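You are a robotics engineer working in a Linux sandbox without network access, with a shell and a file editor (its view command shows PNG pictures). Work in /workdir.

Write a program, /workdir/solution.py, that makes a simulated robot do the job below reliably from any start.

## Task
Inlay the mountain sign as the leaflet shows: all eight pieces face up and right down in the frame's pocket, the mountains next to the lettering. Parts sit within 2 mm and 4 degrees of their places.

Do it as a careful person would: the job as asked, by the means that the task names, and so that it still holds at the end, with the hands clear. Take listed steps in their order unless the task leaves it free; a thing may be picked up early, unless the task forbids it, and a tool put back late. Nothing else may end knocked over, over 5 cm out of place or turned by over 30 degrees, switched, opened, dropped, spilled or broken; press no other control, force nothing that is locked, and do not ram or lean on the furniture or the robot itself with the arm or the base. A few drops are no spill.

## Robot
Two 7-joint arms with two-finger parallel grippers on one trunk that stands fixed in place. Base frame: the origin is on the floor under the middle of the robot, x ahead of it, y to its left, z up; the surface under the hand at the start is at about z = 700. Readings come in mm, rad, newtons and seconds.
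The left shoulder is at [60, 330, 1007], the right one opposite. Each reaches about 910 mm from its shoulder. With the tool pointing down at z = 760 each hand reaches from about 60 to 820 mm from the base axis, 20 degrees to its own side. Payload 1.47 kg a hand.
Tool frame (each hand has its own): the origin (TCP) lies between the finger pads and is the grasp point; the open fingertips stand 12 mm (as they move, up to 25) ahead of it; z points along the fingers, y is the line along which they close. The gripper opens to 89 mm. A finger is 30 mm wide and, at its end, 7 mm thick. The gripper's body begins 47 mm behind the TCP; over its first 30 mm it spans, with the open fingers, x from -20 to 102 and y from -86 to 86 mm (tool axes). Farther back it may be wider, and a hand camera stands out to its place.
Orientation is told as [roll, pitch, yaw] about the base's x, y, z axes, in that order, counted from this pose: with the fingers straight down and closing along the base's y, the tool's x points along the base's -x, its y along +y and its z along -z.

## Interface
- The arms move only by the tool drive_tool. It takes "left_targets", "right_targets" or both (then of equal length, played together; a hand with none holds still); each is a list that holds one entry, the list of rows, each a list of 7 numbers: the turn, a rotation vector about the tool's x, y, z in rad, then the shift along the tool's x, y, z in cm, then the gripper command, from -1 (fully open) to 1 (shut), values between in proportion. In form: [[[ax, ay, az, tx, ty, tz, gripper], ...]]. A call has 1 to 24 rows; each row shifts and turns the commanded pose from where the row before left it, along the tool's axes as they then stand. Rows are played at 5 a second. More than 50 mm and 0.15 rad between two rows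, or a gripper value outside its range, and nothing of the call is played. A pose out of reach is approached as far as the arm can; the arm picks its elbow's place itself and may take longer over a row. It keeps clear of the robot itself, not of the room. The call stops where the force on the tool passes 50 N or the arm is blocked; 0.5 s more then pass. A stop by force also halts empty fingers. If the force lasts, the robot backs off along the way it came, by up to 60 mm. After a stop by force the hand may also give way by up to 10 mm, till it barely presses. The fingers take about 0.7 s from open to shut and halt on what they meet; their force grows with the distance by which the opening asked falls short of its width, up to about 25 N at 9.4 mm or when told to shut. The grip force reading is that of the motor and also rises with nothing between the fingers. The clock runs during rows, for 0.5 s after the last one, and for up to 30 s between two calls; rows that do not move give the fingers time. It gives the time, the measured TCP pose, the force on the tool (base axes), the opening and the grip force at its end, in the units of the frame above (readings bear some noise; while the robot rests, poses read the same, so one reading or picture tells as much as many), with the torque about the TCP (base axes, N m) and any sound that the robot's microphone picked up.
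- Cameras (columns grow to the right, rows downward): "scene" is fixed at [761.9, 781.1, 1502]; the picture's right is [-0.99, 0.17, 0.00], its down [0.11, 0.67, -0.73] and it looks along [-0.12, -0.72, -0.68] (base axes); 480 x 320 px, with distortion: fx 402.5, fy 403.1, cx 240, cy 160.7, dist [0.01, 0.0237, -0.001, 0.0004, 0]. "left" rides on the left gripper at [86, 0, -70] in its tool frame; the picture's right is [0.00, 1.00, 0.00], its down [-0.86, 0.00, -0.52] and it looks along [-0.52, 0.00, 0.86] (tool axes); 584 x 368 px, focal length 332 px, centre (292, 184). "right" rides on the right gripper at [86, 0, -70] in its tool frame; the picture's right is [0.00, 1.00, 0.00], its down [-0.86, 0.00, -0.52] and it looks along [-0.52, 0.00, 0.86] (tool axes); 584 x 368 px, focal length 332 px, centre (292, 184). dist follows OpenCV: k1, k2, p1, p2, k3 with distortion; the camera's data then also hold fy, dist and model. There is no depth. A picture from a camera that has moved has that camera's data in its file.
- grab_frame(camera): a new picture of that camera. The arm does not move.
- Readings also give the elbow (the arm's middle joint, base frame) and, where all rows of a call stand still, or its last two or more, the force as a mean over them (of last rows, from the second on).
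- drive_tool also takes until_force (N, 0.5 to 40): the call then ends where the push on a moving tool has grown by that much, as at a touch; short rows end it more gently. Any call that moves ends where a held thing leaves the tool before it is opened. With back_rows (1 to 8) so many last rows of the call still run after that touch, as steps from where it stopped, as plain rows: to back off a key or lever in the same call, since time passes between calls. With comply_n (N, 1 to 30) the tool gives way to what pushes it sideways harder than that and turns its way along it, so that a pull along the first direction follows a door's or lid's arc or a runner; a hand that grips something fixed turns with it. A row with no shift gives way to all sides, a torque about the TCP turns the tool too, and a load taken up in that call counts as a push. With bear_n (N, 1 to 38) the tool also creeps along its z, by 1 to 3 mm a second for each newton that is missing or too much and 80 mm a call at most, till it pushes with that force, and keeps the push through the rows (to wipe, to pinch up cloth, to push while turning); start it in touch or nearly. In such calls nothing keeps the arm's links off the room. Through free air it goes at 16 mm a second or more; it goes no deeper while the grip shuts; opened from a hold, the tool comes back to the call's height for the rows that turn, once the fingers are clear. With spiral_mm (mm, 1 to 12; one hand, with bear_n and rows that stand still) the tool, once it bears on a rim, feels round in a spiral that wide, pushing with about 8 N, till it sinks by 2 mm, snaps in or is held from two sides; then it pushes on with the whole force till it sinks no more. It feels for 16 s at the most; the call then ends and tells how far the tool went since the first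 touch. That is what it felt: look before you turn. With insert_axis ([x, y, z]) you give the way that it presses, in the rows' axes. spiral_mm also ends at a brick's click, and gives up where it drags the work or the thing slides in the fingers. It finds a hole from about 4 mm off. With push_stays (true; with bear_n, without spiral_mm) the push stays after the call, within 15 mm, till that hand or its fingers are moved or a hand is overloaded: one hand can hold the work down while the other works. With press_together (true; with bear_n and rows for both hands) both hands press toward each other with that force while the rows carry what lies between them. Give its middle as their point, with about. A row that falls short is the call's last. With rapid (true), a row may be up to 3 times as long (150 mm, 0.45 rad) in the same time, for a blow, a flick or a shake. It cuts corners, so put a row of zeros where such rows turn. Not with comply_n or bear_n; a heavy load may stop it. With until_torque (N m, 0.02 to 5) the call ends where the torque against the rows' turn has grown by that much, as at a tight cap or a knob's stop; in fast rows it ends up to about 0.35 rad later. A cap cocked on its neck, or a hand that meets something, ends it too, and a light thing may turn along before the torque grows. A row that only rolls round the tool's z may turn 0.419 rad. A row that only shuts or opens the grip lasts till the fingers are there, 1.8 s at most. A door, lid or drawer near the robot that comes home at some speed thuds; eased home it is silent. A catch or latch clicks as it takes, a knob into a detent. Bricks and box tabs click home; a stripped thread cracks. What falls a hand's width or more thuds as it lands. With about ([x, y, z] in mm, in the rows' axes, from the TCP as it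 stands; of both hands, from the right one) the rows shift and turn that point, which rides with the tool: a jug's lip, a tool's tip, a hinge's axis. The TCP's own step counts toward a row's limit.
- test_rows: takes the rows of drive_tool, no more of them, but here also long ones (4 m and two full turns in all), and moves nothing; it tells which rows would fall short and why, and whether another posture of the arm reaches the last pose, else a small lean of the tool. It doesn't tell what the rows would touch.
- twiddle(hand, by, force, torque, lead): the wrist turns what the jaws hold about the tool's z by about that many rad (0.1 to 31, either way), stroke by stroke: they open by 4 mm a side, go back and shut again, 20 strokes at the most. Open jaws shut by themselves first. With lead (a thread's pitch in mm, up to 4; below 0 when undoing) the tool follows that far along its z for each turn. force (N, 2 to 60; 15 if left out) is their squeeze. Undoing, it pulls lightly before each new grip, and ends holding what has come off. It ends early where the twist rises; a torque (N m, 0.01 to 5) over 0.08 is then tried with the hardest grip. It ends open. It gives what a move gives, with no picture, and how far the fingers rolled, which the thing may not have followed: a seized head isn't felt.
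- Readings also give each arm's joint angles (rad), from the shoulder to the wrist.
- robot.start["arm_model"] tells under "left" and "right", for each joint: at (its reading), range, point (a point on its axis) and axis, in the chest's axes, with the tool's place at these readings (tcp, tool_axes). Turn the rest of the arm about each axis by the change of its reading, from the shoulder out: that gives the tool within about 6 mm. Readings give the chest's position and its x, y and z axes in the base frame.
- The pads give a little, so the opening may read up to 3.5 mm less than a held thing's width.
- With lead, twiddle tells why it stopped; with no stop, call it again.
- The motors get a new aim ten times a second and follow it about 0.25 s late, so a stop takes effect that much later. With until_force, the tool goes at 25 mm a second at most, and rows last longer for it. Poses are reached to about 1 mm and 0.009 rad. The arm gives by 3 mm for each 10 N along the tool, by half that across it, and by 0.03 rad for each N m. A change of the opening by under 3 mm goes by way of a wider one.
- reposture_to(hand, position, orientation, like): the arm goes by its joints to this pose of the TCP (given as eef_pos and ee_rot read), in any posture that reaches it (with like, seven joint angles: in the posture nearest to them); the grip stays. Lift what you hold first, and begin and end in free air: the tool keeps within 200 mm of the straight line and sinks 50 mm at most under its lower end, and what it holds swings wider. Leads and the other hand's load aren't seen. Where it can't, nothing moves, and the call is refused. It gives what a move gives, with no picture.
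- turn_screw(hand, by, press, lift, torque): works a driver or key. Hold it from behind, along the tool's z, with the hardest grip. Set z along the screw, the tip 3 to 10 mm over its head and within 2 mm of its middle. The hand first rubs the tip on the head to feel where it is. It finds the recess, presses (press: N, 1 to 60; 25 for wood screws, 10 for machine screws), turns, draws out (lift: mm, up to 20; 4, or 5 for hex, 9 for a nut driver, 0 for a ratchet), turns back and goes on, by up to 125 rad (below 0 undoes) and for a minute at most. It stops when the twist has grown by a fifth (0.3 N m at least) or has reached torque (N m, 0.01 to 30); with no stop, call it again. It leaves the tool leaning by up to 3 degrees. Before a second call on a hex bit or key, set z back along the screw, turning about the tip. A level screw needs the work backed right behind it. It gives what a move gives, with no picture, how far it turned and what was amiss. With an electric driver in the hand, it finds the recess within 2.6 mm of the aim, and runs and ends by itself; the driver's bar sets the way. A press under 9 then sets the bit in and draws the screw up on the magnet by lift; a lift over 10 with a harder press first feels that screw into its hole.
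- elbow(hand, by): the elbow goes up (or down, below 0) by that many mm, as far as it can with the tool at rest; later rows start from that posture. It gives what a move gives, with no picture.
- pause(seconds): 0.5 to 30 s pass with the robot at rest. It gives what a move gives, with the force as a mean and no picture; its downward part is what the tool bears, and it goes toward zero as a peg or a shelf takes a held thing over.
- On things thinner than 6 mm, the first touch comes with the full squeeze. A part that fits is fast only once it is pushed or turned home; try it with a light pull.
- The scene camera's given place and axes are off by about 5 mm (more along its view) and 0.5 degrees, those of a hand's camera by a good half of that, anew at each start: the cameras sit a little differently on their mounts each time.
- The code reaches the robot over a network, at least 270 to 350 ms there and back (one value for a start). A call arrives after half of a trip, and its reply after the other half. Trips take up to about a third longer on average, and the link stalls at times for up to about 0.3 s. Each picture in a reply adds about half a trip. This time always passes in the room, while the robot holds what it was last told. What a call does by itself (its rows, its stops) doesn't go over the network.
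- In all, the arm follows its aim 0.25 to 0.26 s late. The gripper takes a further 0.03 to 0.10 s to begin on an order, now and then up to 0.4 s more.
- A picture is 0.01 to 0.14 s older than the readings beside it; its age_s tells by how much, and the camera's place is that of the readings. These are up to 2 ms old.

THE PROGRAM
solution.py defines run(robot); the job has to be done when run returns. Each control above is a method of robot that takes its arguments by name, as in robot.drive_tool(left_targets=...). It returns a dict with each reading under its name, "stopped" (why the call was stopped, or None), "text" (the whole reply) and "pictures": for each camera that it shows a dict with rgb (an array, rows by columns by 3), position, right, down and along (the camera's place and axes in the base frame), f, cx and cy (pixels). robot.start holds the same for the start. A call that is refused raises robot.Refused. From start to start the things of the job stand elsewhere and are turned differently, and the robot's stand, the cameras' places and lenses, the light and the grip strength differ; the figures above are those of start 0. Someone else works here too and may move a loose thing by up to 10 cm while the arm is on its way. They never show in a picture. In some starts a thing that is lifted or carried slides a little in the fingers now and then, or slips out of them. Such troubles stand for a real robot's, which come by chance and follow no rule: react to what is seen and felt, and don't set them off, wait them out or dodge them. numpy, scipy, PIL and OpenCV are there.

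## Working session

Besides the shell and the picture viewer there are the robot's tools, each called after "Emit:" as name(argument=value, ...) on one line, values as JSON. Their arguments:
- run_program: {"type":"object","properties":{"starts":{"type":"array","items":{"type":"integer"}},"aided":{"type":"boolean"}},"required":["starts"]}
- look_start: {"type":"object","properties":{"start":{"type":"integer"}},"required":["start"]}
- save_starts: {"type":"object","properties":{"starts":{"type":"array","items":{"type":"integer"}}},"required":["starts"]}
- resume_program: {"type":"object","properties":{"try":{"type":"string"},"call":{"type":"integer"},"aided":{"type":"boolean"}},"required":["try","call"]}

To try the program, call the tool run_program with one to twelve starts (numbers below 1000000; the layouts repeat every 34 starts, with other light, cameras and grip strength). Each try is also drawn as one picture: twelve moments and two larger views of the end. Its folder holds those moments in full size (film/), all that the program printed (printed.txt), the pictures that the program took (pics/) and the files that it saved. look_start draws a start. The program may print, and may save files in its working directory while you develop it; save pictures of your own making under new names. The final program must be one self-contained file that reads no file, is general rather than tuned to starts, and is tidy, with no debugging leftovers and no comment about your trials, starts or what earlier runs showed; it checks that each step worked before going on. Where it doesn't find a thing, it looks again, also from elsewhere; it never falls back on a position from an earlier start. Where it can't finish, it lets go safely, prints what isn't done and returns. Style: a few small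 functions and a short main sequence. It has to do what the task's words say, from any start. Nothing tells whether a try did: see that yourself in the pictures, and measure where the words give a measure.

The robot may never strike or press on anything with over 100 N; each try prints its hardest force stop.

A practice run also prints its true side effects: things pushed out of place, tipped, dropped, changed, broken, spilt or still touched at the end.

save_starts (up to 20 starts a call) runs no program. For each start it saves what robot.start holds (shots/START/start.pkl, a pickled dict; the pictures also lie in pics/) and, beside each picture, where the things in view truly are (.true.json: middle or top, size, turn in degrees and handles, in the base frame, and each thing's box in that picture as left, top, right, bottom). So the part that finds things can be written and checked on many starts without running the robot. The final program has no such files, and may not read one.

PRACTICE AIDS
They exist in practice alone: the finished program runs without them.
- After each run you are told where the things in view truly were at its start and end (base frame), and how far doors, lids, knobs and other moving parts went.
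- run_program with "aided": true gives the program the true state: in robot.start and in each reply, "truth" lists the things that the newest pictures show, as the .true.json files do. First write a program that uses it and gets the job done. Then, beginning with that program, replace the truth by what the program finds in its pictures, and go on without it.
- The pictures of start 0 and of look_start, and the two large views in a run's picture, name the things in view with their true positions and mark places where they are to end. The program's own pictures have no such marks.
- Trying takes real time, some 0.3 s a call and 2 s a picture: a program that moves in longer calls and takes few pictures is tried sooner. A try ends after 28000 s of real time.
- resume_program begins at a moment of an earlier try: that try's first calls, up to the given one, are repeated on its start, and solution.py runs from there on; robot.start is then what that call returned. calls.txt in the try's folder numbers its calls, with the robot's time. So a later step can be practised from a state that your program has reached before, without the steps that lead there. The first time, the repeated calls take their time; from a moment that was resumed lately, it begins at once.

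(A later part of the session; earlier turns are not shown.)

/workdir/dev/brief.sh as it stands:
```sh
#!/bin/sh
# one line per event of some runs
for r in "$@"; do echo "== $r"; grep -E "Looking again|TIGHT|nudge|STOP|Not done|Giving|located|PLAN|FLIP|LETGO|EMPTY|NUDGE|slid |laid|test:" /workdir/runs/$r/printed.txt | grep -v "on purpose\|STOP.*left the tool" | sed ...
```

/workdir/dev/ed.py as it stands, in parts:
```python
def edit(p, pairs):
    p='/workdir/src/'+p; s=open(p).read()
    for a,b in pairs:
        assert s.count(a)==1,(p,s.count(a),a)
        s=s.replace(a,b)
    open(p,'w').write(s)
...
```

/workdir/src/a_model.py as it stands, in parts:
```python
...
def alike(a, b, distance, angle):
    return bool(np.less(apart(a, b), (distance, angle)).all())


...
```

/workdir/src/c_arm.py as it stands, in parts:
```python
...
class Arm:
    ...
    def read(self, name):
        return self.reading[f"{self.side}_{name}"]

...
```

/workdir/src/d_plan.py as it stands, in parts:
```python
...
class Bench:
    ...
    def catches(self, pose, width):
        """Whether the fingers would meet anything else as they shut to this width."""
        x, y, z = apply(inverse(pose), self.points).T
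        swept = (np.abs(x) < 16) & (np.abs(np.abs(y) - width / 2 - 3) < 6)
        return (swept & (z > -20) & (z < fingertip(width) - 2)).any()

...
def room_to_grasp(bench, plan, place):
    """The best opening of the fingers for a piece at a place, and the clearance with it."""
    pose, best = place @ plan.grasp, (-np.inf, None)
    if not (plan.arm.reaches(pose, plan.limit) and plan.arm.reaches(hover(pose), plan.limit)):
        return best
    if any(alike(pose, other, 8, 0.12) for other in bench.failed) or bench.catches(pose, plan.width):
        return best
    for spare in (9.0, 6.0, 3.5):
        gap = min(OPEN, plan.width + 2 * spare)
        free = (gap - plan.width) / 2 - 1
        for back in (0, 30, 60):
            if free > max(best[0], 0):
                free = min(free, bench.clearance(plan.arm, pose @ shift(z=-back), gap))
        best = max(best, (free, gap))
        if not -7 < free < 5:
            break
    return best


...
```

```bash
cd /workdir && python3 - <<'E'
exec(open('dev/ed.py').read())
edit('d_plan.py', [("""    if any(alike(pose, other, 8, 0.12) for other in bench.failed) or bench.catches(pose, plan.width):
        return best
""","""    tried = any(alike(pose, other, 8, 0.12) for other in bench.failed)
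    if tried or bench.catches(pose, plan.width):
        return best
""")])
E
cat dev/ed.py; ./build.sh; diff -r dev/src_030 src | head -300
```

```text
def edit(p, pairs):
    p='/workdir/src/'+p; s=open(p).read()
    for a,b in pairs:
        assert s.count(a)==1,(p,s.count(a),a)
        s=s.replace(a,b)
    open(p,'w').write(s)
def between(p,a,b):
    s=open('/workdir/src/'+p).read(); i=s.index(a); return s[i:s.index(b,i)]
diff -r dev/src_030/a_model.py src/a_model.py
63a64,68
> def around(count):
>     """So many angles, spread evenly over a full turn."""
>     return np.arange(count) * 2 * np.pi / count
> 
> 
78a84,87
> def alike(a, b, distance, angle):
>     return bool(np.less(apart(a, b), (distance, angle)).all())
> 
> 
96a106,110
> 
> 
> def tipped(thing, angle):
>     """The turns that tip a thing over each of its sides by an angle."""
>     return [turn(-angle * y, angle * x) for _, _, (x, y) in sides(thing.outline)]
diff -r dev/src_030/b_vision.py src/b_vision.py
42c42,44
<             tops = [(thing.outline, thing.height)] + [(rectangle(*POCKET), FLOOR)] * bool(thing.lips)
---
>             tops = [(thing.outline, thing.height)]
>             if isinstance(thing, Frame):
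>                 tops.append((rectangle(*POCKET), FLOOR))
45c47,48
<                 cv2.fillConvexPoly(heights, np.round(top[:, :2] - self.CORNER).astype(np.int32), top[:, 2].min())
---
>                 cells = np.round(top[:, :2] - self.CORNER).astype(np.int32)
>                 cv2.fillConvexPoly(heights, cells, top[:, 2].min())
56c59
<         return np.any([self.depth(points + way * sight) > 1.5 for way in (2, 7, 13, 21, 32)], axis=0)
---
>         return np.any([self.depth(points + way * sight) > 1.5 for way in (2, 7, 13, 21, 32)], 0)
264c267
<     for (x, y, w, h, area), middle in zip(stats[1:], middles[1:]):
---
>     for (_, _, w, h, area), middle in zip(stats[1:], middles[1:]):
273c276
<         for yaw in np.radians(np.arange(0, 360, 10)):
---
>         for yaw in around(36):
276,278c279,280
<             scores = cv2.matchTemplate(window(mask, corner - slack, weights.shape[::-1] + 2 * slack),
<                                        weights, cv2.TM_CCORR)
<             _, score, _, where = cv2.minMaxLoc(scores)
---
>             part = window(mask, corner - slack, weights.shape[::-1] + 2 * slack)
>             _, score, _, where = cv2.minMaxLoc(cv2.matchTemplate(part, weights, cv2.TM_CCORR))
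284c286
<             if len(kept) < 3 and all(apart(pose, k)[0] > 20 or apart(pose, k)[1] > 0.5 for k in kept):
---
>             if len(kept) < 3 and not any(alike(pose, other, 20, 0.5) for other in kept):
315c317
<             if any(apart(pose, p)[0] < 8 and apart(pose, p)[1] < 0.2 for _, p in found):
---
>             if any(alike(pose, other, 8, 0.2) for _, other in found):
331,332c333,334
<         alike = [thing for thing in view.relief.things if thing.colour == piece.colour]
<         self.unexplained = cv2.morphologyEx(own * (1 - view.behind(alike).hidden), cv2.MORPH_OPEN,
---
>         known = [thing for thing in view.relief.things if thing.colour == piece.colour]
>         self.unexplained = cv2.morphologyEx(own * (1 - view.behind(known).hidden), cv2.MORPH_OPEN,
338,340c340,342
<         self.distance = np.array([
<             cv2.distanceTransform(np.uint8(~edges | (np.cos(across - k * np.pi / 6) < 0.85)), cv2.DIST_L2, 3)
<             for k in range(12)])
---
>         layers = [edges & (np.cos(across - k * np.pi / 6) >= 0.85) for k in range(12)]
>         self.distance = np.array([cv2.distanceTransform(np.uint8(~layer), cv2.DIST_L2, 3)
>                                   for layer in layers])       # to edges of each direction
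352a355,360
>     def votes(self, points):
>         """For each point, above zero if it shows the piece's colour, below if it shows another."""
>         pixels = self.project(points)
>         votes = 2 * self.look_up(self.own, pixels) + self.look_up(self.unexplained, pixels) - 2
>         return np.where(self.view.shows(pixels), votes, 0)
> 
354c362
<         """High where the edges lie on edges, the piece's colour is inside and none is left outside."""
---
>         """High where edges lie on edges, the piece's colour is inside and none is left outside."""
368,369c376,377
<         return ((near * weight).sum((0, 2)) / (weight.sum((0, 2)) + 40)
<                 + 0.5 * np.maximum(self.look_up(self.own, self.project(inner)), self.covered(inner)).mean(1)
---
>         filled = np.maximum(self.look_up(self.own, self.project(inner)), self.covered(inner))
>         return ((near * weight).sum((0, 2)) / (weight.sum((0, 2)) + 40) + 0.5 * filled.mean(1)
373c381
<         """The share of the piece's outline that is filled with colour that nothing else explains."""
---
>         """The share of the piece's outline that holds colour which nothing else explains."""
380,410c388,416
< def locate(piece, views, spot, level, guesses):
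<     """The pose of a piece that lies anyhow near a spot, and how well it fits the views."""
<     random, relief = np.random.default_rng(0), views[0].relief
<     evidence, middle = [Evidence(view, piece) for view in views], shift(z=piece.height / 2)
<     grid = np.mgrid[-130:130:4, -130:130:4, 8:62:4].reshape(3, -1).T + [*spot, level]
<     votes = [np.where(e.view.shows(pixels), 2 * e.look_up(e.own, pixels) + e.look_up(e.unexplained, pixels) - 2, 0)
<              for e in evidence for pixels in [e.project(grid)]]
<     grid = grid[(np.sum(votes, axis=0) >= 2) & (relief.depth(grid) < -6)]
< 
<     def scattered(count, distance, angles):
<         poses = np.tile(np.eye(4), (count, 1, 1))
<         poses[:, :3, :3] = Rotation.from_rotvec(random.normal(size=(count, 3)) * angles).as_matrix()
<         poses[:, :3, 3] = random.normal(size=(count, 3)) * distance
<         return poses
< 
<     def scores(poses, blur):
<         sunk = relief.depth(apply_each(poses, piece.shell[::5])).max(1)
<         return (np.mean([e.score(poses, blur) for e in evidence], axis=0)
<                 - np.maximum(np.maximum(sunk - blur, -sunk - 3 * blur), 0) / 30)
< 
<     def search(tilt):
<         poses = scattered(6000, 0, [0, 0, 9]) @ scattered(6000, 2, [0.25, 0.25, 0]) @ tilt(6000)
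<         poses[:, :3, 3] += random.choice(grid, len(poses))
<         poses = poses[np.argsort(-scores(poses @ inverse(middle), 6))[:60]]
<         for size in np.geomspace(4, 0.6, 14):
<             tried = poses @ scattered(20 * len(poses), size, size / 25).reshape(20, -1, 4, 4)
<             tried[0] = poses
<             merit = scores(tried.reshape(-1, 4, 4) @ inverse(middle), 1 + size).reshape(20, -1)
<             order = np.argsort(-merit.max(0))[:int(0.85 * len(poses)) + 1]
<             poses = tried[merit.argmax(0)[order], order]
<         return list(poses[:2] @ inverse(middle))
---
> def scattered(random, count, distance, angles):
>     poses = np.tile(np.eye(4), (count, 1, 1))
>     poses[:, :3, :3] = Rotation.from_rotvec(random.normal(size=(count, 3)) * angles).as_matrix()
>     poses[:, :3, 3] = random.normal(size=(count, 3)) * distance
>     return poses
> 
> 
> def plausibility(evidence, poses, blur):
>     """The views' mean score for each pose, less if the piece would sink into something or float."""
>     relief, piece = evidence[0].view.relief, evidence[0].piece
>     sunk = relief.depth(apply_each(poses, piece.shell[::5])).max(1)
>     return (np.mean([e.score(poses, blur) for e in evidence], axis=0)
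>             - np.maximum(np.maximum(sunk - blur, -sunk - 3 * blur), 0) / 30)
> 
> 
> def best_poses(evidence, middles, tilts, random, count=6000):
>     """Try many poses near these middles and tilts, and refine ever fewer of them, down to two."""
>     under = shift(z=-evidence[0].piece.height / 2)
>     poses = (scattered(random, count, 0, [0, 0, 9]) @ scattered(random, count, 2, [0.25, 0.25, 0])
>              @ random.choice(tilts, count))
>     poses[:, :3, 3] += random.choice(middles, count)
>     poses = poses[np.argsort(-plausibility(evidence, poses @ under, 6))[:60]]
>     for size in np.geomspace(4, 0.6, 14):
>         tried = poses @ scattered(random, 20 * len(poses), size, size / 25).reshape(20, -1, 4, 4)
>         tried[0] = poses
>         merit = plausibility(evidence, tried.reshape(-1, 4, 4) @ under, 1 + size).reshape(20, -1)
>         order = np.argsort(-merit.max(0))[:int(0.85 * len(poses)) + 1]
>         poses = tried[merit.argmax(0)[order], order]
>     return list(poses[:2] @ under)
411a418,420
> 
> def locate(piece, views, spot, level, guesses):
>     """The merit, edge support and pose of the best fit for a piece that lies anyhow near a spot."""
415c424
<         return support + scores(pose[None], 1.5)[0] + gain + bonus, support, pose
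---
>         return support + plausibility(evidence, pose[None], 1.5)[0] + gain + bonus, support, pose
417,421c426,432
<     upright, over = np.eye(4), turn(x=np.pi)
<     standing = np.array([turn(-np.pi / 2 * y, np.pi / 2 * x) for _, _, (x, y) in sides(piece.outline)])
<     tilts = [lambda n: upright, lambda n: upright, lambda n: over, lambda n: random.choice(standing, n),
<              lambda n: scattered(n, 0, 3)]
<     loose = [ranked(pose, FREE) for tilt in tilts * (len(grid) >= 10) for pose in search(tilt)]
---
>     random, evidence = np.random.default_rng(0), [Evidence(view, piece) for view in views]
>     grid = np.mgrid[-130:130:4, -130:130:4, 8:62:4].reshape(3, -1).T + [*spot, level]
>     middles = grid[(sum(e.votes(grid) for e in evidence) >= 2) & (views[0].relief.depth(grid) < -6)]
>     face_up, face_down = [np.eye(4)], [turn(x=np.pi)]
>     kinds = [face_up, face_up, face_down, tipped(piece, np.pi / 2), scattered(random, 6000, 0, 3)]
>     loose = [ranked(pose, FREE) for tilts in (kinds if len(middles) >= 10 else [])
>              for pose in best_poses(evidence, middles, tilts, random)]
425c436
<     for r in sorted(found, key=lambda r: -r[0])[:4]: log("    rank", *r)
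---
>     log("    rank", *[r[0] for r in sorted(found, key=lambda r: -r[0])[:4]])
436c447,448
<     return cv2.Canny((128 + image / 2).clip(0, 255).astype(np.uint8), least, 1.5 * least, L2gradient=True)
---
>     grey = (128 + image / 2).clip(0, 255).astype(np.uint8)
>     return cv2.Canny(grey, least, 1.5 * least, L2gradient=True)
444c456
<     lens = np.array([[first.focal, 0, first.centre[0]], [0, first.focal, first.centre[1]], [0, 0, 1]])
---
>     lens = np.c_[np.eye(3, 2) * first.focal, [*first.centre, 1]]
474c486,487
<         counts += view.shows(pixels, 5)[:, None] * np.c_[np.ones(len(points)), sample(distance, pixels) < 3]
---
>         shown = view.shows(pixels, 5)
>         counts += np.c_[shown, shown & (sample(distance, pixels) < 3)]
diff -r dev/src_030/c_arm.py src/c_arm.py
4c4,5
< EASY_STRETCH, FULL_STRETCH, ROLL_LIMIT = 630.0, 642.0, 2.75
---
> EASY_STRETCH, WORK_STRETCH, FULL_STRETCH = 630.0, 635.0, 642.0      # from shoulder to wrist
> ROLL_LIMIT = 2.75
89c90
<         """How far the arm's posture is from the one that is planned with, told by the last joint."""
---
>         """How far the arm's posture is from the planned one, told by the last joint."""
128a130,133
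>     def works_at(self, pose):
>         """Whether the arm reaches a pose well enough for fine work, and can rise from there."""
>         return self.reaches(pose, WORK_STRETCH) and self.reaches(shift(z=40) @ pose, FULL_STRETCH)
> 
142c147
<         each = 24 // len(legs)
---
>         shares = np.linspace(0, 1, 24 // len(legs) + 1)[1:]
144c149
<                  for k in np.unique(np.linspace(-1, len(leg) - 1, each + 1)[1:].clip(0).astype(int))]
---
>                  for k in np.unique((shares * len(leg) - 1).clip(0).astype(int))]
154c159,160
<             if self.load and ("left the tool" in (self.reading["stopped"] or "") or not self.holding):
---
>             lost = "left the tool" in (self.reading["stopped"] or "") or not self.holding
>             if self.load and lost:
170c176
<         if stopped or apart(self.pose, poses[-1])[0] > 10 or apart(self.pose, poses[-1])[1] > 0.08:
---
>         if stopped or not alike(self.pose, poses[-1], 10, 0.08):
181,182c187,189
<             hand=self.side, position=pose[:3, 3].tolist(), like=[0, -0.8, 0, 2.5, 0, 1.5, float(roll)],
<             orientation=[0, 0, float(heading(pose @ tool(0)))])
---
>             hand=self.side, position=pose[:3, 3].tolist(),
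>             orientation=[0, 0, float(heading(pose @ tool(0)))],
>             like=[0, -0.8, 0, 2.5, 0, 1.5, float(roll)])
208c215
<         """Grip something so wide, hard only once the fingers feel it. Returns whether they hold it."""
---
>         """Grip something so wide, hard only once it is felt. Returns whether it is held."""
diff -r dev/src_030/d_plan.py src/d_plan.py
76,77c76,77
<         return ((np.abs(x) < 16) & (np.abs(np.abs(y) - width / 2 - 3) < 6) & (z < fingertip(width) - 2)
<                 & (z > -20)).any()
---
>         swept = (np.abs(x) < 16) & (np.abs(np.abs(y) - width / 2 - 3) < 6)
>         return (swept & (z > -20) & (z < fingertip(width) - 2)).any()
141,142c141,142
<     for x, y, azimuth, lean in itertools.product(range(-400, 1, 100), range(-300, 301, 100),
<                                                  np.arange(12) * np.pi / 6, (-0.3, 0.1, 0.45, 0.75)):
---
>     for x, y, azimuth, lean in itertools.product(
>             range(-400, 1, 100), range(-300, 301, 100), around(12), (-0.3, 0.1, 0.45, 0.75)):
158c158
<     return sorted((poses[k] for k in chosen), key=lambda pose: arm.posture(pose)[1] * -np.sign(arm.roll))
---
>     return sorted((poses[k] for k in chosen), key=lambda p: arm.posture(p)[1] * -np.sign(arm.roll))
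164,165c164
<     for azimuth, extra in itertools.product(np.radians(np.arange(0, 360, 15)),
<                                             (0, -0.2, 0.2, -0.4, 0.4)):
---
>     for azimuth, extra in itertools.product(around(24), (0, -0.2, 0.2, -0.4, 0.4)):
177c176
<     for azimuth, lean in itertools.product(np.arange(48) * np.pi / 24, np.arange(-6, 7) * 0.15):
---
>     for azimuth, lean in itertools.product(around(48), np.arange(-6, 7) * 0.15):
181c180
<         if arm.reaches(pose, EASY_STRETCH + 5) and arm.reaches(shift(z=40) @ pose, FULL_STRETCH):
---
>         if arm.works_at(pose):
185c184,185
<         if all(bench.clearance(arm, shift(z=z) @ pose, SHUT, above=point[2] + 3) > 2 for z in (0, 20)):
---
>         if all(bench.clearance(arm, shift(z=z) @ pose, SHUT, above=point[2] + 3) > 2
>                for z in (0, 20)):
228c228
<             if high - low > 16:             # parallel sides: also at either end, and by the very top
---
>             if high - low > 16:             # parallel sides: also at the ends, and by the top
255,260c255,258
<     def tipped(angle):
<         turns = [turn(-angle * y, angle * x) for _, _, (x, y) in sides(piece.outline)]
<         return [shift(z=-apply(t, piece.corners)[:, 2].min()) @ t for t in turns]
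< 
<     groups = [[np.eye(4)] + tipped(0.7) * int(slant(pose) > 0.3), tipped(np.pi / 2), tipped(np.pi)[:1]]
<     return groups[:1 + round(slant(pose) / (np.pi / 2))]
---
>     leaning = tipped(piece, 0.7) if slant(pose) > 0.3 else []
>     groups = [[np.eye(4), *leaning], tipped(piece, np.pi / 2), tipped(piece, np.pi)[:1]]
>     return [[shift(z=-apply(t, piece.corners)[:, 2].min()) @ t for t in group]
>             for group in groups[:1 + round(slant(pose) / (np.pi / 2))]]
292,293c290,291
<     failed = any(np.less(apart(pose, other), (8, 0.12)).all() for other in bench.failed)
<     if failed or bench.catches(pose, plan.width):
---
>     tried = any(alike(pose, other, 8, 0.12) for other in bench.failed)
>     if tried or bench.catches(pose, plan.width):
314c312
<         if not (arm.reaches(pose, EASY_STRETCH + 5) and arm.reaches(shift(z=40) @ pose, FULL_STRETCH)):
---
>         if not arm.works_at(pose):
320c318
<             plans.append(Plan(arm, grasp, WIDTH, cost, EASY_STRETCH + 5))
```

```bash
cd /workdir && (timeout 400 python3 dev/t11.py x.png 030_start49 2>&1 | tail -20)
```

```text
    rank 2.73 2.73 2.73 2.73
  t 7.7
030_start49 [353 705s] located red mountain piece 4 2.39 0.70 <532.8 -125.7 717.7 yaw -131.0 tilt 12.3,1.0> <4.5 0.6 5.2 yaw 3.0 tilt 12.3,1.0
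    rank 2.39 2.39 2.39 2.39
  t 6.7
030_start49 [368 739s] located red mountain piece 4 2.39 0.69 <532.9 -125.6 717.5 yaw -131.2 tilt 12.2,1.5> <4.5 0.5 5.0 yaw 2.8 tilt 12.2,1.5
    rank 2.40 2.36 2.33 2.32
  t 7.5
030_start49 [384 783s] located red mountain piece 4 2.61 0.83 <529.9 -133.6 717.2 yaw -133.7 tilt 16.7,0.6> <12.5 4.0 4.8 yaw 0.3 tilt 16.7,0.
    rank 2.61 2.61 2.60 2.60
  t 7.1
030_start49 [563 1127s] located blue sky piece 4 2.53 0.76 <564.8 -163.7 717.5 yaw -133.3 tilt 13.9,0.2> <5.1 -0.6 4.9 yaw 0.7 tilt 13.9,0.2>
    rank 2.53 2.53 2.50 2.48
  t 7.5
030_start49 [578 1160s] located blue sky piece 4 2.59 0.82 <565.2 -163.4 717.6 yaw -133.7 tilt 13.0,0.2> <4.8 -0.5 4.9 yaw 0.3 tilt 13.0,0.2>
    rank 2.60 2.59 2.53 2.53
  t 7.8
030_start49 [594 1197s] located blue sky piece 4 2.83 0.96 <560.4 -169.7 718.9 yaw -133.9 tilt 17.5,0.1> <12.7 0.1 6.2 yaw -0.1 tilt 17.5,0.1>
    rank 2.83 2.83 2.83 2.83
  t 6.6
```

Emit:
run_program(starts=[52,54,55,57])

```text
start 52: the program ran to its end; ended at 815 s after 447 calls; force stops 0; side effects: none; picture: runs/031_start52/film.png
truly, at the start (base frame, mm): maple sign frame middle [667.0, -61.0, 710.0], turned -119.0 degrees; brown mountain piece middle [526.0, -154.0, 712.0], turned -133.0 degrees; blue sky piece middle [452.0, -35.0, 709.0], turned 120.0 degrees; red mountain piece middle [637.0, 192.0, 712.0], turned -128.0 degrees; blue sky piece middle [743.0, 278.0, 709.0], turned -125.0 degrees; brown mountain piece middle [524.0, 30.0, 712.0], turned -145.0 degrees; blue sky piece middle [743.0, 108.0, 709.0], turned -135.0 degrees; red mountain piece middle [819.0, 35.0, 712.0], turned -109.0 degrees; blue sky piece middle [594.0, 127.0, 709.0], turned -166.0 degrees
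truly, at the end (base frame, mm): maple sign frame middle [668.0, -59.0, 710.0], turned -118.0 degrees; brown mountain piece middle [691.0, -3.0, 725.0], turned -118.0 degrees; blue sky piece middle [719.0, -18.0, 722.0], turned -118.0 degrees; red mountain piece middle [672.0, -38.0, 725.0], turned -118.0 degrees; blue sky piece middle [706.0, -56.0, 722.0], turned -119.0 degrees; brown mountain piece middle [649.0, -71.0, 725.0], turned -118.0 degrees; blue sky piece middle [687.0, -92.0, 722.0], turned -119.0 degrees; red mountain piece middle [630.0, -105.0, 725.0], turned -118.0 degrees; blue sky piece middle [661.0, -123.0, 722.0], turned -119.0 degrees
cated blue sky piece 4 2.89 0.79 <564.5 82.7 699.2 yaw -88.8 tilt -0.0,0.0> <-137.4 -190.6 -13.0 yaw 29.7 tilt 0.0,0.0>
[414 753s] PLAN blue sky piece 4 right 2.94 39.70 57.70 <-2.1 5.4 39.8 az 90.0 z 0.00,0.28> None
[416 763s]   at right <553.5 85.4 796.5 az 1.5 z 0.28,0.00> stretch 521 roll -2.18/-2.11
[417 763s]   track blue sky piece 4 [1.00] <0.1 -0.0 0.0 yaw 0.0 tilt 0.0,0.0>
[419 768s]   track blue sky piece 4 [0.78 0.78] <0.5 0.2 0.0 yaw -0.0 tilt -0.0,0.0>
[423 772s]   gentle 2.10 4.20
[424 774s] gripped 39.80 39.70 <0.3 -0.5 -0.1 yaw -0.2 tilt -0.0,-0.2> [-0.10 -0.50 0.70]
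[426 776s]   watch blue sky piece 4 0.66 <0.8 -0.1 0.0 yaw 0.0 tilt -0.0,0.3>
[426 776s]   slid? 0.88 1.95 <1.1 1.5 -1.0 yaw 0.3 tilt 0.2,1.3>
[427 780s]   at right <671.3 -134.7 785.0 az -28.0 z 0.24,-0.12> stretch 524 roll -2.04/-2.04
[428 780s]   watch blue sky piece 4 0.68 <0.1 0.2 0.0 yaw 0.0 tilt 0.0,0.3>
[428 780s]   slid? 0.88 1.23 <0.3 1.4 -0.8 yaw 0.4 tilt 0.2,1.1>
[428 780s]   track frame [0.88] <0.2 -0.0 0.0 yaw -0.2 tilt -0.0,-0.0>
[434 788s]   watch blue sky piece 4 0.57 <-0.0 0.5 -0.0 yaw -0.0 tilt 0.0,-0.4>
[434 788s]   slid? 0.29 32.22 <-0.8 2.0 1.9 yaw -0.2 tilt 0.0,-7.8>
[434 788s]   track frame [1.00] <-0.0 0.0 -0.0 yaw 0.2 tilt -0.0,-0.0>
[436 792s] aimed <-0.8 -0.7 2.5 yaw -0.1 tilt 0.0,-0.1> 4.54 [0.50 -1.20 -1.70] False
[437 795s] entered <-0.9 -0.6 -1.8 yaw -0.1 tilt 0.0,-0.1> 0.24 [-0.40 -2.10 1.80] False
[438 796s] rested <-0.9 -0.6 -1.8 yaw -0.1 tilt 0.0,-0.1> 0.24 [-0.80 -2.50 2.30] False
[442 804s] touched 0.13 [-0.70 -0.50 0.50] stopped in row 12 (right hand): the force on the tool changed by as mu
[446 809s] frame [0.78 0.78 0.00] <667.3 -59.0 699.2 yaw -118.5 tilt 0.0,-0.0>
[446 809s] inspect brown mountain piece 1 0.67 0.90 <-0.8 -0.6 0.0 yaw 0.5 tilt -0.0,0.0>
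[446 809s] inspect red mountain piece 2 0.83 0.92 <-0.6 -0.5 0.0 yaw -0.3 tilt -0.0,0.0>
[446 809s] inspect brown mountain piece 3 0.82 0.90 <-0.9 -0.5 0.0 yaw 0.3 tilt 0.0,0.0>
[446 809s] inspect red mountain piece 4 0.87 0.90 <-1.3 -0.3 0.0 yaw 0.2 tilt 0.0,0.0>
[446 809s] inspect blue sky piece 1 0.64 0.80 <-0.5 0.4 0.0 yaw -0.4 tilt -0.0,-0.0>
[446 809s] inspect blue sky piece 2 0.75 0.85 <-0.3 1.4 -0.0 yaw 2.3 tilt 0.0,-0.0>
[446 809s] inspect blue sky piece 3 0.76 0.88 <-0.2 2.5 0.0 yaw -2.7 tilt 0.0,-0.0>
[446 809s] inspect blue sky piece 4 0.76 0.86 <0.2 3.5 0.0 yaw -0.4 tilt 0.0,-0.0>
[447 815s]   at right <309.2 -343.7 1043.8 az -70.0 z -0.00,0.00> stretch 333 roll -1.97/-1.91

start 54: the program ran to its end; ended at 685 s after 368 calls; force stops 0; side effects: none; picture: runs/031_start54/film.png
truly, at the start (base frame, mm): maple sign frame middle [620.0, -132.0, 710.0], turned -140.0 degrees; brown mountain piece middle [503.0, -272.0, 712.0], turned -132.0 degrees; blue sky piece middle [432.0, -184.0, 709.0], turned -155.0 degrees; red mountain piece middle [618.0, 82.0, 712.0], turned -126.0 degrees; blue sky piece middle [694.0, 154.0, 709.0], turned -129.0 degrees; brown mountain piece middle [461.0, -41.0, 712.0], turned 135.0 degrees; blue sky piece middle [696.0, 35.0, 709.0], turned -145.0 degrees; red mountain piece middle [795.0, -69.0, 712.0], turned -111.0 degrees; blue sky piece middle [565.0, 25.0, 709.0], turned -129.0 degrees
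truly, at the end (base frame, mm): maple sign frame middle [619.0, -131.0, 710.0], turned -140.0 degrees; brown mountain piece middle [661.0, -87.0, 725.0], turned -140.0 degrees; blue sky piece middle [682.0, -111.0, 722.0], turned -140.0 degrees; red mountain piece middle [631.0, -113.0, 725.0], turned -140.0 degrees; blue sky piece middle [656.0, -143.0, 722.0], turned -140.0 degrees; brown mountain piece middle [598.0, -135.0, 725.0], turned -140.0 degrees; blue sky piece middle [626.0, -168.0, 722.0], turned -140.0 degrees; red mountain piece middle [568.0, -161.0, 725.0], turned -140.0 degrees; blue sky piece middle [590.0, -187.0, 722.0], turned -140.0 degrees
.20 -0.50 0.80] False
[331 620s] entered <0.3 -1.2 -1.9 yaw -0.1 tilt -0.4,0.2> -0.27 [3.60 -1.50 1.30] False
[332 621s] rested <0.2 -1.1 -1.9 yaw -0.2 tilt -0.4,0.3> -0.24 [2.40 -1.70 2.90] False
[336 630s] touched -0.32 [0.10 0.20 1.50] stopped in row 12 (right hand): the force on the tool changed by as mu
[337 632s] PLAN blue sky piece 4 right 0.00 39.70 57.70 <-2.1 9.5 36.6 az 90.0 z 0.00,0.00> None
[339 635s]   at right <579.0 14.3 794.9 az -38.9 z 0.00,-0.00> stretch 548 roll -1.87/-1.66
[341 636s]   track blue sky piece 4 [0.97] <0.4 0.4 0.0 yaw 0.1 tilt 0.0,0.0>
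[343 641s]   track blue sky piece 4 [0.77 0.77] <0.1 -0.2 0.0 yaw 0.1 tilt 0.0,-0.0>
[344 643s]   gentle 1.60 5.90
[345 645s] gripped 39.30 39.70 <0.1 0.3 -0.3 yaw 0.1 tilt -0.1,-0.1> [-0.30 1.30 -0.30]
[347 647s]   watch blue sky piece 4 0.92 <-0.2 0.1 0.0 yaw 0.0 tilt 0.0,0.6>
[348 651s]   at right <601.1 -208.1 783.2 az -49.8 z -0.01,0.01> stretch 480 roll -2.06/-1.96
[349 651s]   watch blue sky piece 4 0.81 <-0.0 -0.1 0.1 yaw 0.0 tilt -0.0,0.1>
[349 651s]   track frame [0.93] <0.6 0.1 -0.0 yaw -0.1 tilt 0.0,0.0>
[355 659s]   watch blue sky piece 4 0.90 <0.0 -0.1 0.0 yaw -0.0 tilt -0.0,0.1>
[355 659s]   track frame [0.96] <-0.0 -0.1 -0.0 yaw -0.0 tilt 0.0,0.0>
[357 663s] aimed <-0.9 -0.8 2.2 yaw -0.0 tilt 0.4,-0.1> 3.90 [-0.70 -0.20 0.50] False
[358 666s] entered <-0.9 -0.5 -1.9 yaw -0.0 tilt 0.3,-0.0> -0.17 [0.00 -2.60 3.10] False
[359 667s] rested <-0.9 -0.5 -1.9 yaw -0.0 tilt 0.2,-0.0> -0.17 [-0.10 -1.10 0.60] False
[363 675s] touched -0.42 [0.50 -0.30 0.40] stopped in row 12 (right hand): the force on the tool changed by as mu
[367 680s] frame [0.78 0.78 0.00] <619.9 -131.3 699.7 yaw -139.9 tilt -0.0,0.0>
[367 680s] inspect brown mountain piece 1 0.60 0.90 <-0.2 0.1 0.0 yaw -0.7 tilt -0.0,-0.0>
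[367 680s] inspect red mountain piece 2 0.61 0.91 <-0.7 -0.5 0.0 yaw -0.4 tilt -0.0,0.0>
[367 680s] inspect brown mountain piece 3 0.83 0.89 <-1.2 -0.6 0.0 yaw 0.2 tilt 0.0,0.0>
[367 680s] inspect red mountain piece 4 0.50 0.89 <-0.5 -0.9 -0.0 yaw -1.9 tilt 0.0,0.0>
[367 680s] inspect blue sky piece 1 0.70 0.75 <-0.6 -0.5 0.0 yaw -0.3 tilt -0.0,-0.0>
[367 680s] inspect blue sky piece 2 0.79 0.85 <0.2 0.8 -0.0 yaw 3.0 tilt -0.0,-0.0>
[367 680s] inspect blue sky piece 3 0.71 0.83 <-0.5 0.2 0.0 yaw -0.3 tilt 0.0,-0.0>
[367 680s] inspect blue sky piece 4 0.74 0.81 <-0.9 -0.5 -0.0 yaw -0.1 tilt 0.0,-0.0>
[368 685s]   at right <310.2 -347.7 1039.5 az -80.0 z -0.01,0.01> stretch 331 roll -1.82/-1.82

start 55: the program ran to its end; ended at 633 s after 364 calls; force stops 0; side effects: none; picture: runs/031_start55/film.png
truly, at the start (base frame, mm): maple sign frame middle [454.0, 284.0, 710.0], turned -89.0 degrees; brown mountain piece middle [409.0, 113.0, 712.0], turned -107.0 degrees; blue sky piece middle [303.0, 108.0, 709.0], turned -79.0 degrees; red mountain piece middle [271.0, 444.0, 712.0], turned -109.0 degrees; blue sky piece middle [280.0, 521.0, 709.0], turned -83.0 degrees; brown mountain piece middle [302.0, 213.0, 712.0], turned -91.0 degrees; blue sky piece middle [362.0, 458.0, 709.0], turned -105.0 degrees; red mountain piece middle [480.0, 428.0, 712.0], turned -77.0 degrees; blue sky piece middle [291.0, 315.0, 709.0], turned -80.0 degrees; cast cap lifter middle [373.0, 581.0, 711.0], turned -76.0 degrees; cast cap lifter middle [393.0, 690.0, 711.0], turned -88.0 degrees; leaflet middle [559.0, 695.0, 833.0], turned -92.0 degrees
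truly, at the end (base frame, mm): maple sign frame middle [451.0, 283.0, 710.0], turned -89.0 degrees; brown mountain piece middle [444.0, 343.0, 725.0], turned -89.0 degrees; blue sky piece middle [475.0, 343.0, 722.0], turned -89.0 degrees; red mountain piece middle [445.0, 303.0, 725.0], turned -89.0 degrees; blue sky piece middle [484.0, 304.0, 722.0], turned -89.0 degrees; brown mountain piece middle [441.0, 263.0, 725.0], turned -89.0 degrees; blue sky piece middle [484.0, 264.0, 722.0], turned -89.0 degrees; red mountain piece middle [442.0, 224.0, 725.0], turned -89.0 degrees; blue sky piece middle [476.0, 224.0, 722.0], turned -89.0 degrees; cast cap lifter middle [373.0, 581.0, 711.0], turned -76.0 degrees
row 6, 7, 8, 9, 10, 11, 12, 13, 14 (row 6: the arm would meet the other arm; short by 57.0 mm and 0.087 rad; another posture of the arm reaches the last pose)
[333 572s] PLAN blue sky piece 4 right 1.35 39.70 57.70 <-2.1 6.5 39.2 az -90.0 z -0.00,0.21> None
[335 580s]   at right <295.5 315.2 796.9 az -170.1 z 0.21,0.04> stretch 588 roll 1.24/1.43
[336 580s]   track blue sky piece 4 [0.94] <0.1 0.3 0.0 yaw -0.1 tilt 0.0,-0.0>
[338 585s]   track blue sky piece 4 [0.97] <0.0 -0.7 0.0 yaw 0.6 tilt -0.0,-0.0>
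[342 590s]   gentle 2.20 5.30
[343 591s] gripped 39.90 39.70 <-1.2 -0.6 0.0 yaw 0.1 tilt 0.3,-0.3> [-0.40 -0.20 0.90]
[345 594s]   watch blue sky piece 4 0.73 <-0.0 -0.1 0.0 yaw 0.0 tilt -0.0,-0.5>
[345 594s]   slid? 0.88 3.05 <0.5 -0.3 0.5 yaw -0.2 tilt 0.1,-1.9>
[346 598s]   at right <494.8 220.4 784.7 az -178.7 z 0.21,0.00> stretch 595 roll 1.06/1.23
[347 598s]   watch blue sky piece 4 0.82 <0.4 -0.1 0.0 yaw -0.0 tilt -0.0,0.0>
[347 598s]   track frame [1.00] <1.8 -1.3 -0.0 yaw 0.1 tilt -0.0,-0.0>
[350 602s]   watch blue sky piece 4 0.82 <-0.0 -0.0 0.0 yaw 0.0 tilt -0.0,-0.1>
[350 602s]   track frame [1.00] <-0.0 -0.2 -0.0 yaw -0.1 tilt 0.0,-0.0>
[353 608s] aimed <-0.9 -1.0 1.4 yaw 0.3 tilt 0.0,0.0> 3.13 [2.20 -0.80 -0.90] False
[354 611s] entered <-1.2 -0.8 -1.4 yaw 0.2 tilt -0.1,-0.1> 0.35 [1.10 -2.70 1.60] False
[355 612s] rested <-1.2 -0.8 -1.4 yaw 0.2 tilt -0.1,-0.1> 0.35 [0.80 -2.70 1.30] False
[359 621s] touched 0.01 [0.40 0.60 0.40] stopped in row 12 (right hand): the force on the tool changed by as mu
[362 627s]   at right <453.4 214.7 884.8 az 90.2 z -0.00,0.00> stretch 608 roll 2.51/2.58
[363 627s] frame [0.75 0.75 0.00] <450.8 282.9 699.3 yaw -88.8 tilt -0.0,-0.0>
[363 627s] inspect brown mountain piece 1 0.90 0.90 <-0.5 -0.2 0.0 yaw -0.3 tilt -0.0,-0.0>
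[363 627s] inspect red mountain piece 2 0.81 0.93 <-0.8 -0.3 0.0 yaw 0.4 tilt -0.0,-0.0>
[363 627s] inspect brown mountain piece 3 0.92 0.90 <-1.0 -0.4 0.0 yaw 0.0 tilt -0.0,-0.0>
[363 627s] inspect red mountain piece 4 0.80 0.94 <-1.4 -0.6 -0.0 yaw 0.9 tilt -0.0,-0.0>
[363 627s] inspect blue sky piece 1 0.62 0.73 <-1.0 -0.0 0.0 yaw -0.1 tilt -0.0,0.0>
[363 627s] inspect blue sky piece 2 0.58 0.92 <0.0 0.6 0.0 yaw 0.2 tilt -0.0,0.0>
[363 627s] inspect blue sky piece 3 0.77 0.89 <-0.7 1.3 -0.0 yaw -0.5 tilt 0.0,-0.0>
[363 627s] inspect blue sky piece 4 0.58 0.92 <-1.5 -0.3 -0.0 yaw 0.1 tilt -0.0,-0.0>
[364 633s]   at right <308.0 -344.3 1039.1 az 30.0 z -0.00,0.00> stretch 329 roll 2.56/2.73

start 57: the program ran to its end; ended at 648 s after 341 calls; force stops 0; side effects: none; picture: runs/031_start57/film.png
truly, at the start (base frame, mm): maple sign frame middle [574.0, -90.0, 710.0], turned -130.0 degrees; brown mountain piece middle [459.0, -192.0, 712.0], turned -110.0 degrees; blue sky piece middle [353.0, -100.0, 709.0], turned -151.0 degrees; red mountain piece middle [544.0, 130.0, 712.0], turned -150.0 degrees; blue sky piece middle [627.0, 223.0, 709.0], turned -132.0 degrees; brown mountain piece middle [443.0, 0.0, 712.0], turned -114.0 degrees; blue sky piece middle [639.0, 86.0, 709.0], turned -11.0 degrees; red mountain piece middle [707.0, -13.0, 712.0], turned -131.0 degrees; blue sky piece middle [467.0, 79.0, 709.0], turned -132.0 degrees; cast cap lifter middle [710.0, 182.0, 711.0], turned -121.0 degrees; cast cap lifter middle [801.0, 246.0, 711.0], turned -133.0 degrees; leaflet middle [915.0, 133.0, 833.0], turned -135.0 degrees; cast cap lifter middle [864.0, 337.0, 711.0], turned -145.0 degrees
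truly, at the end (base frame, mm): maple sign frame middle [574.0, -89.0, 710.0], turned -130.0 degrees; brown mountain piece middle [608.0, -39.0, 725.0], turned -130.0 degrees; blue sky piece middle [632.0, -59.0, 722.0], turned -130.0 degrees; red mountain piece middle [582.0, -70.0, 725.0], turned -130.0 degrees; blue sky piece middle [612.0, -94.0, 722.0], turned -130.0 degrees; brown mountain piece middle [553.0, -97.0, 725.0], turned -130.0 degrees; blue sky piece middle [586.0, -125.0, 722.0], turned -130.0 degrees; red mountain piece middle [528.0, -128.0, 725.0], turned -130.0 degrees; blue sky piece middle [554.0, -151.0, 722.0], turned -130.0 degrees
3.63 [0.20 -1.00 0.50] False
[307 583s] entered <-0.7 -0.7 -1.7 yaw -0.0 tilt -0.2,-0.1> 0.03 [-0.40 0.30 2.40] False
[308 584s] rested <-0.7 -0.7 -1.7 yaw -0.0 tilt -0.2,-0.1> 0.03 [0.10 0.30 2.90] False
[312 592s] touched -0.09 [0.50 -0.30 0.70] stopped in row 12 (left hand): the force on the tool changed by as muc
[313 595s] PLAN blue sky piece 4 left 0.58 39.70 57.70 <-2.1 8.6 37.6 az -90.0 z -0.00,0.07> None
[315 598s]   at left <476.1 71.5 798.0 az 138.4 z 0.05,-0.05> stretch 398 roll 0.19/0.11
[316 598s]   track blue sky piece 4 [0.91] <0.4 0.4 0.0 yaw -0.3 tilt -0.0,-0.0>
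[318 604s]   track blue sky piece 4 [0.90] <0.2 -0.0 0.0 yaw 0.2 tilt 0.0,0.0>
[319 606s]   gentle 2.00 5.70
[320 607s] gripped 39.70 39.70 <-0.3 -0.3 -0.5 yaw 0.3 tilt -0.0,-0.0> [0.20 0.30 0.20]
[322 610s]   watch blue sky piece 4 0.95 <-0.1 0.1 0.0 yaw -0.0 tilt -0.0,-0.5>
[323 614s]   at left <566.5 -166.9 782.0 az 139.5 z 0.06,-0.05> stretch 614 roll -0.08/-0.15
[324 614s]   watch blue sky piece 4 0.84 <-0.0 -0.0 0.0 yaw -0.0 tilt -0.0,-0.6>
[324 614s]   track frame [0.95] <-0.1 -0.1 -0.0 yaw -0.1 tilt -0.0,-0.0>
[328 620s]   watch blue sky piece 4 0.89 <-0.1 -0.2 0.0 yaw -0.0 tilt 0.0,-0.5>
[328 620s]   track frame [0.88] <-0.5 -0.0 0.0 yaw -0.0 tilt -0.0,0.0>
[330 624s] aimed <-0.3 -0.2 2.0 yaw 0.0 tilt 0.2,0.5> 4.19 [0.40 -4.00 0.50] False
[331 626s] entered <-0.6 -0.4 -1.9 yaw -0.1 tilt -0.0,0.4> 0.31 [0.20 -1.80 2.90] False
[332 628s] rested <-0.5 -0.5 -1.9 yaw -0.1 tilt -0.0,0.4> 0.31 [-1.10 -2.00 2.00] False
[336 636s] touched 0.01 [-1.30 0.60 0.60] stopped in row 13 (left hand): the force on the tool changed by as muc
[340 642s] frame [0.69 0.00] <573.0 -89.6 699.3 yaw -130.1 tilt 0.0,-0.0>
[340 642s] inspect brown mountain piece 1 0.52 0.94 <-0.6 -0.1 -0.0 yaw -0.8 tilt -0.0,-0.0>
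[340 642s] inspect red mountain piece 2 0.79 0.92 <-0.7 -0.9 -0.0 yaw -0.1 tilt 0.0,0.0>
[340 642s] inspect brown mountain piece 3 0.77 0.91 <-1.0 -0.2 0.0 yaw 0.4 tilt 0.0,-0.0>
[340 642s] inspect red mountain piece 4 1.00 0.92 <-1.5 -0.8 0.0 yaw 1.9 tilt -0.0,-0.0>
[340 642s] inspect blue sky piece 1 0.84 0.94 <-0.7 -0.4 0.0 yaw 0.3 tilt -0.0,-0.0>
[340 642s] inspect blue sky piece 2 0.76 0.97 <-0.8 -0.6 0.0 yaw 0.2 tilt 0.0,-0.0>
[340 642s] inspect blue sky piece 3 0.88 0.99 <0.1 -0.3 -0.0 yaw 0.7 tilt 0.0,-0.0>
[340 642s] inspect blue sky piece 4 0.69 0.97 <-0.8 -0.7 0.0 yaw 0.4 tilt 0.0,-0.0>
[341 648s]   at left <310.7 346.7 1042.2 az -159.9 z -0.00,0.00> stretch 333 roll -0.29/-0.42
```

```bash
cd /workdir && ls runs | tail -5 && dev/brief.sh 031_start52 031_start54 031_start55 031_start57; grep -h "Looking again" runs/031_*/printed.txt; ls runs/031_start52
```

```text
030_start50
031_start52
031_start54
031_start55
031_start57
== 031_start52
[84 PLAN M1 right 0.44 39.70 57.70 slot|[123 PLAN M2 left 1.19 39.70 57.70 slot|[163 PLAN M3 right 0.40 39.70 57.70 slot|[192 PLAN M4 left 1.83 39.70 57.70 table 699.2 tilt 0.0,0.0>|laid <-0.1 -0.3 0.1|[210 PLAN M4 left 0.36 39.70 57.70 slot|[239 PLAN S1 left 2.01 39.70 57.70 slot|[268 PLAN S2 left 2.03 39.70 57.70 slot|[299 PLAN S3 left 0.35 39.70 57.70 table 699.2 tilt 0.0,0.0>|laid <0.9 0.1 0.3|[321 PLAN S3 right 0.41 39.70 57.70 slot|[353 PLAN S4 left 3.83 39.70 57.70 slot|!!: the fingers missed the S4.|[375 loc S4 2.89 0.81 699.2 yaw -165.9 tilt -0.0,-0.0>|[375 PLAN S4 left 0.00 39.70 57.70 table 699.2 tilt 0.0,0.0>|laid <0.3 0.9 0.1|[395 PLAN S4 right 3.32 39.70 57.70 slot|!!: the S4 is not where it was.|[414 loc S4 2.89 0.79 699.2 yaw -88.8 tilt -0.0,0.0>|[414 PLAN S4 right 2.94 39.70 57.70 slot|

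== 031_start54
[86 PLAN M1 right 0.00 39.70 57.70 slot|[115 PLAN M2 right 0.00 39.70 57.70 slot|[140 PLAN M3 right 0.00 39.70 57.70 slot|[167 PLAN M4 right 1.59 39.70 57.70 table 699.5 tilt 0.0,0.0>|!!: the M4 is not where it was.|[185 loc M4 2.70 0.81 699.5 yaw -112.5 tilt -0.0,0.0>|[185 PLAN M4 right 1.49 39.70 57.70 slot|[209 PLAN S1 right 0.23 39.70 57.70 slot|[245 PLAN S2 left 0.31 39.70 57.70 table 699.5 tilt 0.0,0.0>|laid <-0.3 1.2 0.2|[264 PLAN S2 right 0.40 39.70 57.70 slot|[292 PLAN S3 left 0.47 39.70 57.70 table 699.6 tilt 0.0,0.0>|laid <-1.1 0.4 0.1|[310 PLAN S3 right 0.40 39.70 57.70 slot|[337 PLAN S4 right 0.00 39.70 57.70 slot|

== 031_start55
[82 PLAN M1 left 0.20 39.70 57.70 slot|[108 PLAN M2 left 1.37 60.26 78.26 table 699.3 tilt 0.0,0.0>|laid <-0.2 -0.8 0.3|[125 PLAN M2 left 0.00 39.70 57.70 slot|  test: right hand would fall short: row 13, 14 (row 13: the arm would meet the other arm; short by 4.0 mm and 0.105 rad|[163 PLAN M3 right 1.28 39.70 57.70 slot|[192 PLAN M4 left 1.03 48.70 66.70 table 699.5 tilt 0.0,0.0>|laid <0.8 -0.2 -0.3|[206 PLAN M4 left 0.20 39.70 57.70 slot|[237 PLAN S1 left 0.51 39.70 57.70 slot|[266 PLAN S2 left 0.51 39.70 57.70 slot|[297 PLAN S3 left 0.51 39.70 57.70 slot|[329 PLAN S4 right 0.96 39.70 57.70 slot|  test: right hand would fall short: row 6, 7, 8, 9, 10, 11, 12 (row 6: the arm would meet the other arm; short by 60.0 |[330 PLAN S4 right 0.99 39.70 57.70 slot|  test: right hand would fall short: row 6, 7, 8, 9, 10, 11 (row 6: the arm would meet the other arm; short by 65.0 mm a|[331 PLAN S4 right 1.06 39.70 57.70 slot|  test: right hand would fall short: row 6, 7, 8, 9, 10, 11, 12, 13, 14 (row 6: the arm would meet the other arm; short |[332 PLAN S4 right 1.15 39.70 57.70 slot|  test: right hand would fall short: row 6,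 7, 8, 9, 10, 11, 12, 13, 14 (row 6: the arm would meet the other arm; short |[333 PLAN S4 right 1.35 39.70 57.70 slot|

== 031_start57
[83 PLAN M1 right 0.00 39.70 57.70 slot|[115 PLAN M2 right 0.00 39.70 57.70 slot|[138 PLAN M3 right 0.00 39.70 57.70 slot|[165 PLAN M4 right 2.76 75.72 89.00 table 699.4 tilt 0.0,0.0>|laid <0.3 0.6 -0.0|[181 PLAN M4 right 0.00 39.70 57.70 slot|[208 PLAN S1 right 0.51 39.70 57.70 slot|!!: the S1 is not where it was.|[224 loc S1 2.87 0.81 699.4 yaw -148.6 tilt -0.0,-0.0>|[224 PLAN S1 right 0.20 39.70 57.70 slot|[260 PLAN S2 left 1.27 39.70 57.70 slot|[286 PLAN S3 left 0.44 39.70 57.70 slot|[313 PLAN S4 left 0.58 39.70 57.70 slot|

Looking again: the fingers missed the blue sky piece 4.
Looking again: the blue sky piece 4 is not where it was.
Looking again: the red mountain piece 4 is not where it was.
Looking again: the blue sky piece 1 is not where it was.
calls.txt
dbg.pkl
film
film.png
pics
printed.txt
solution.py
```

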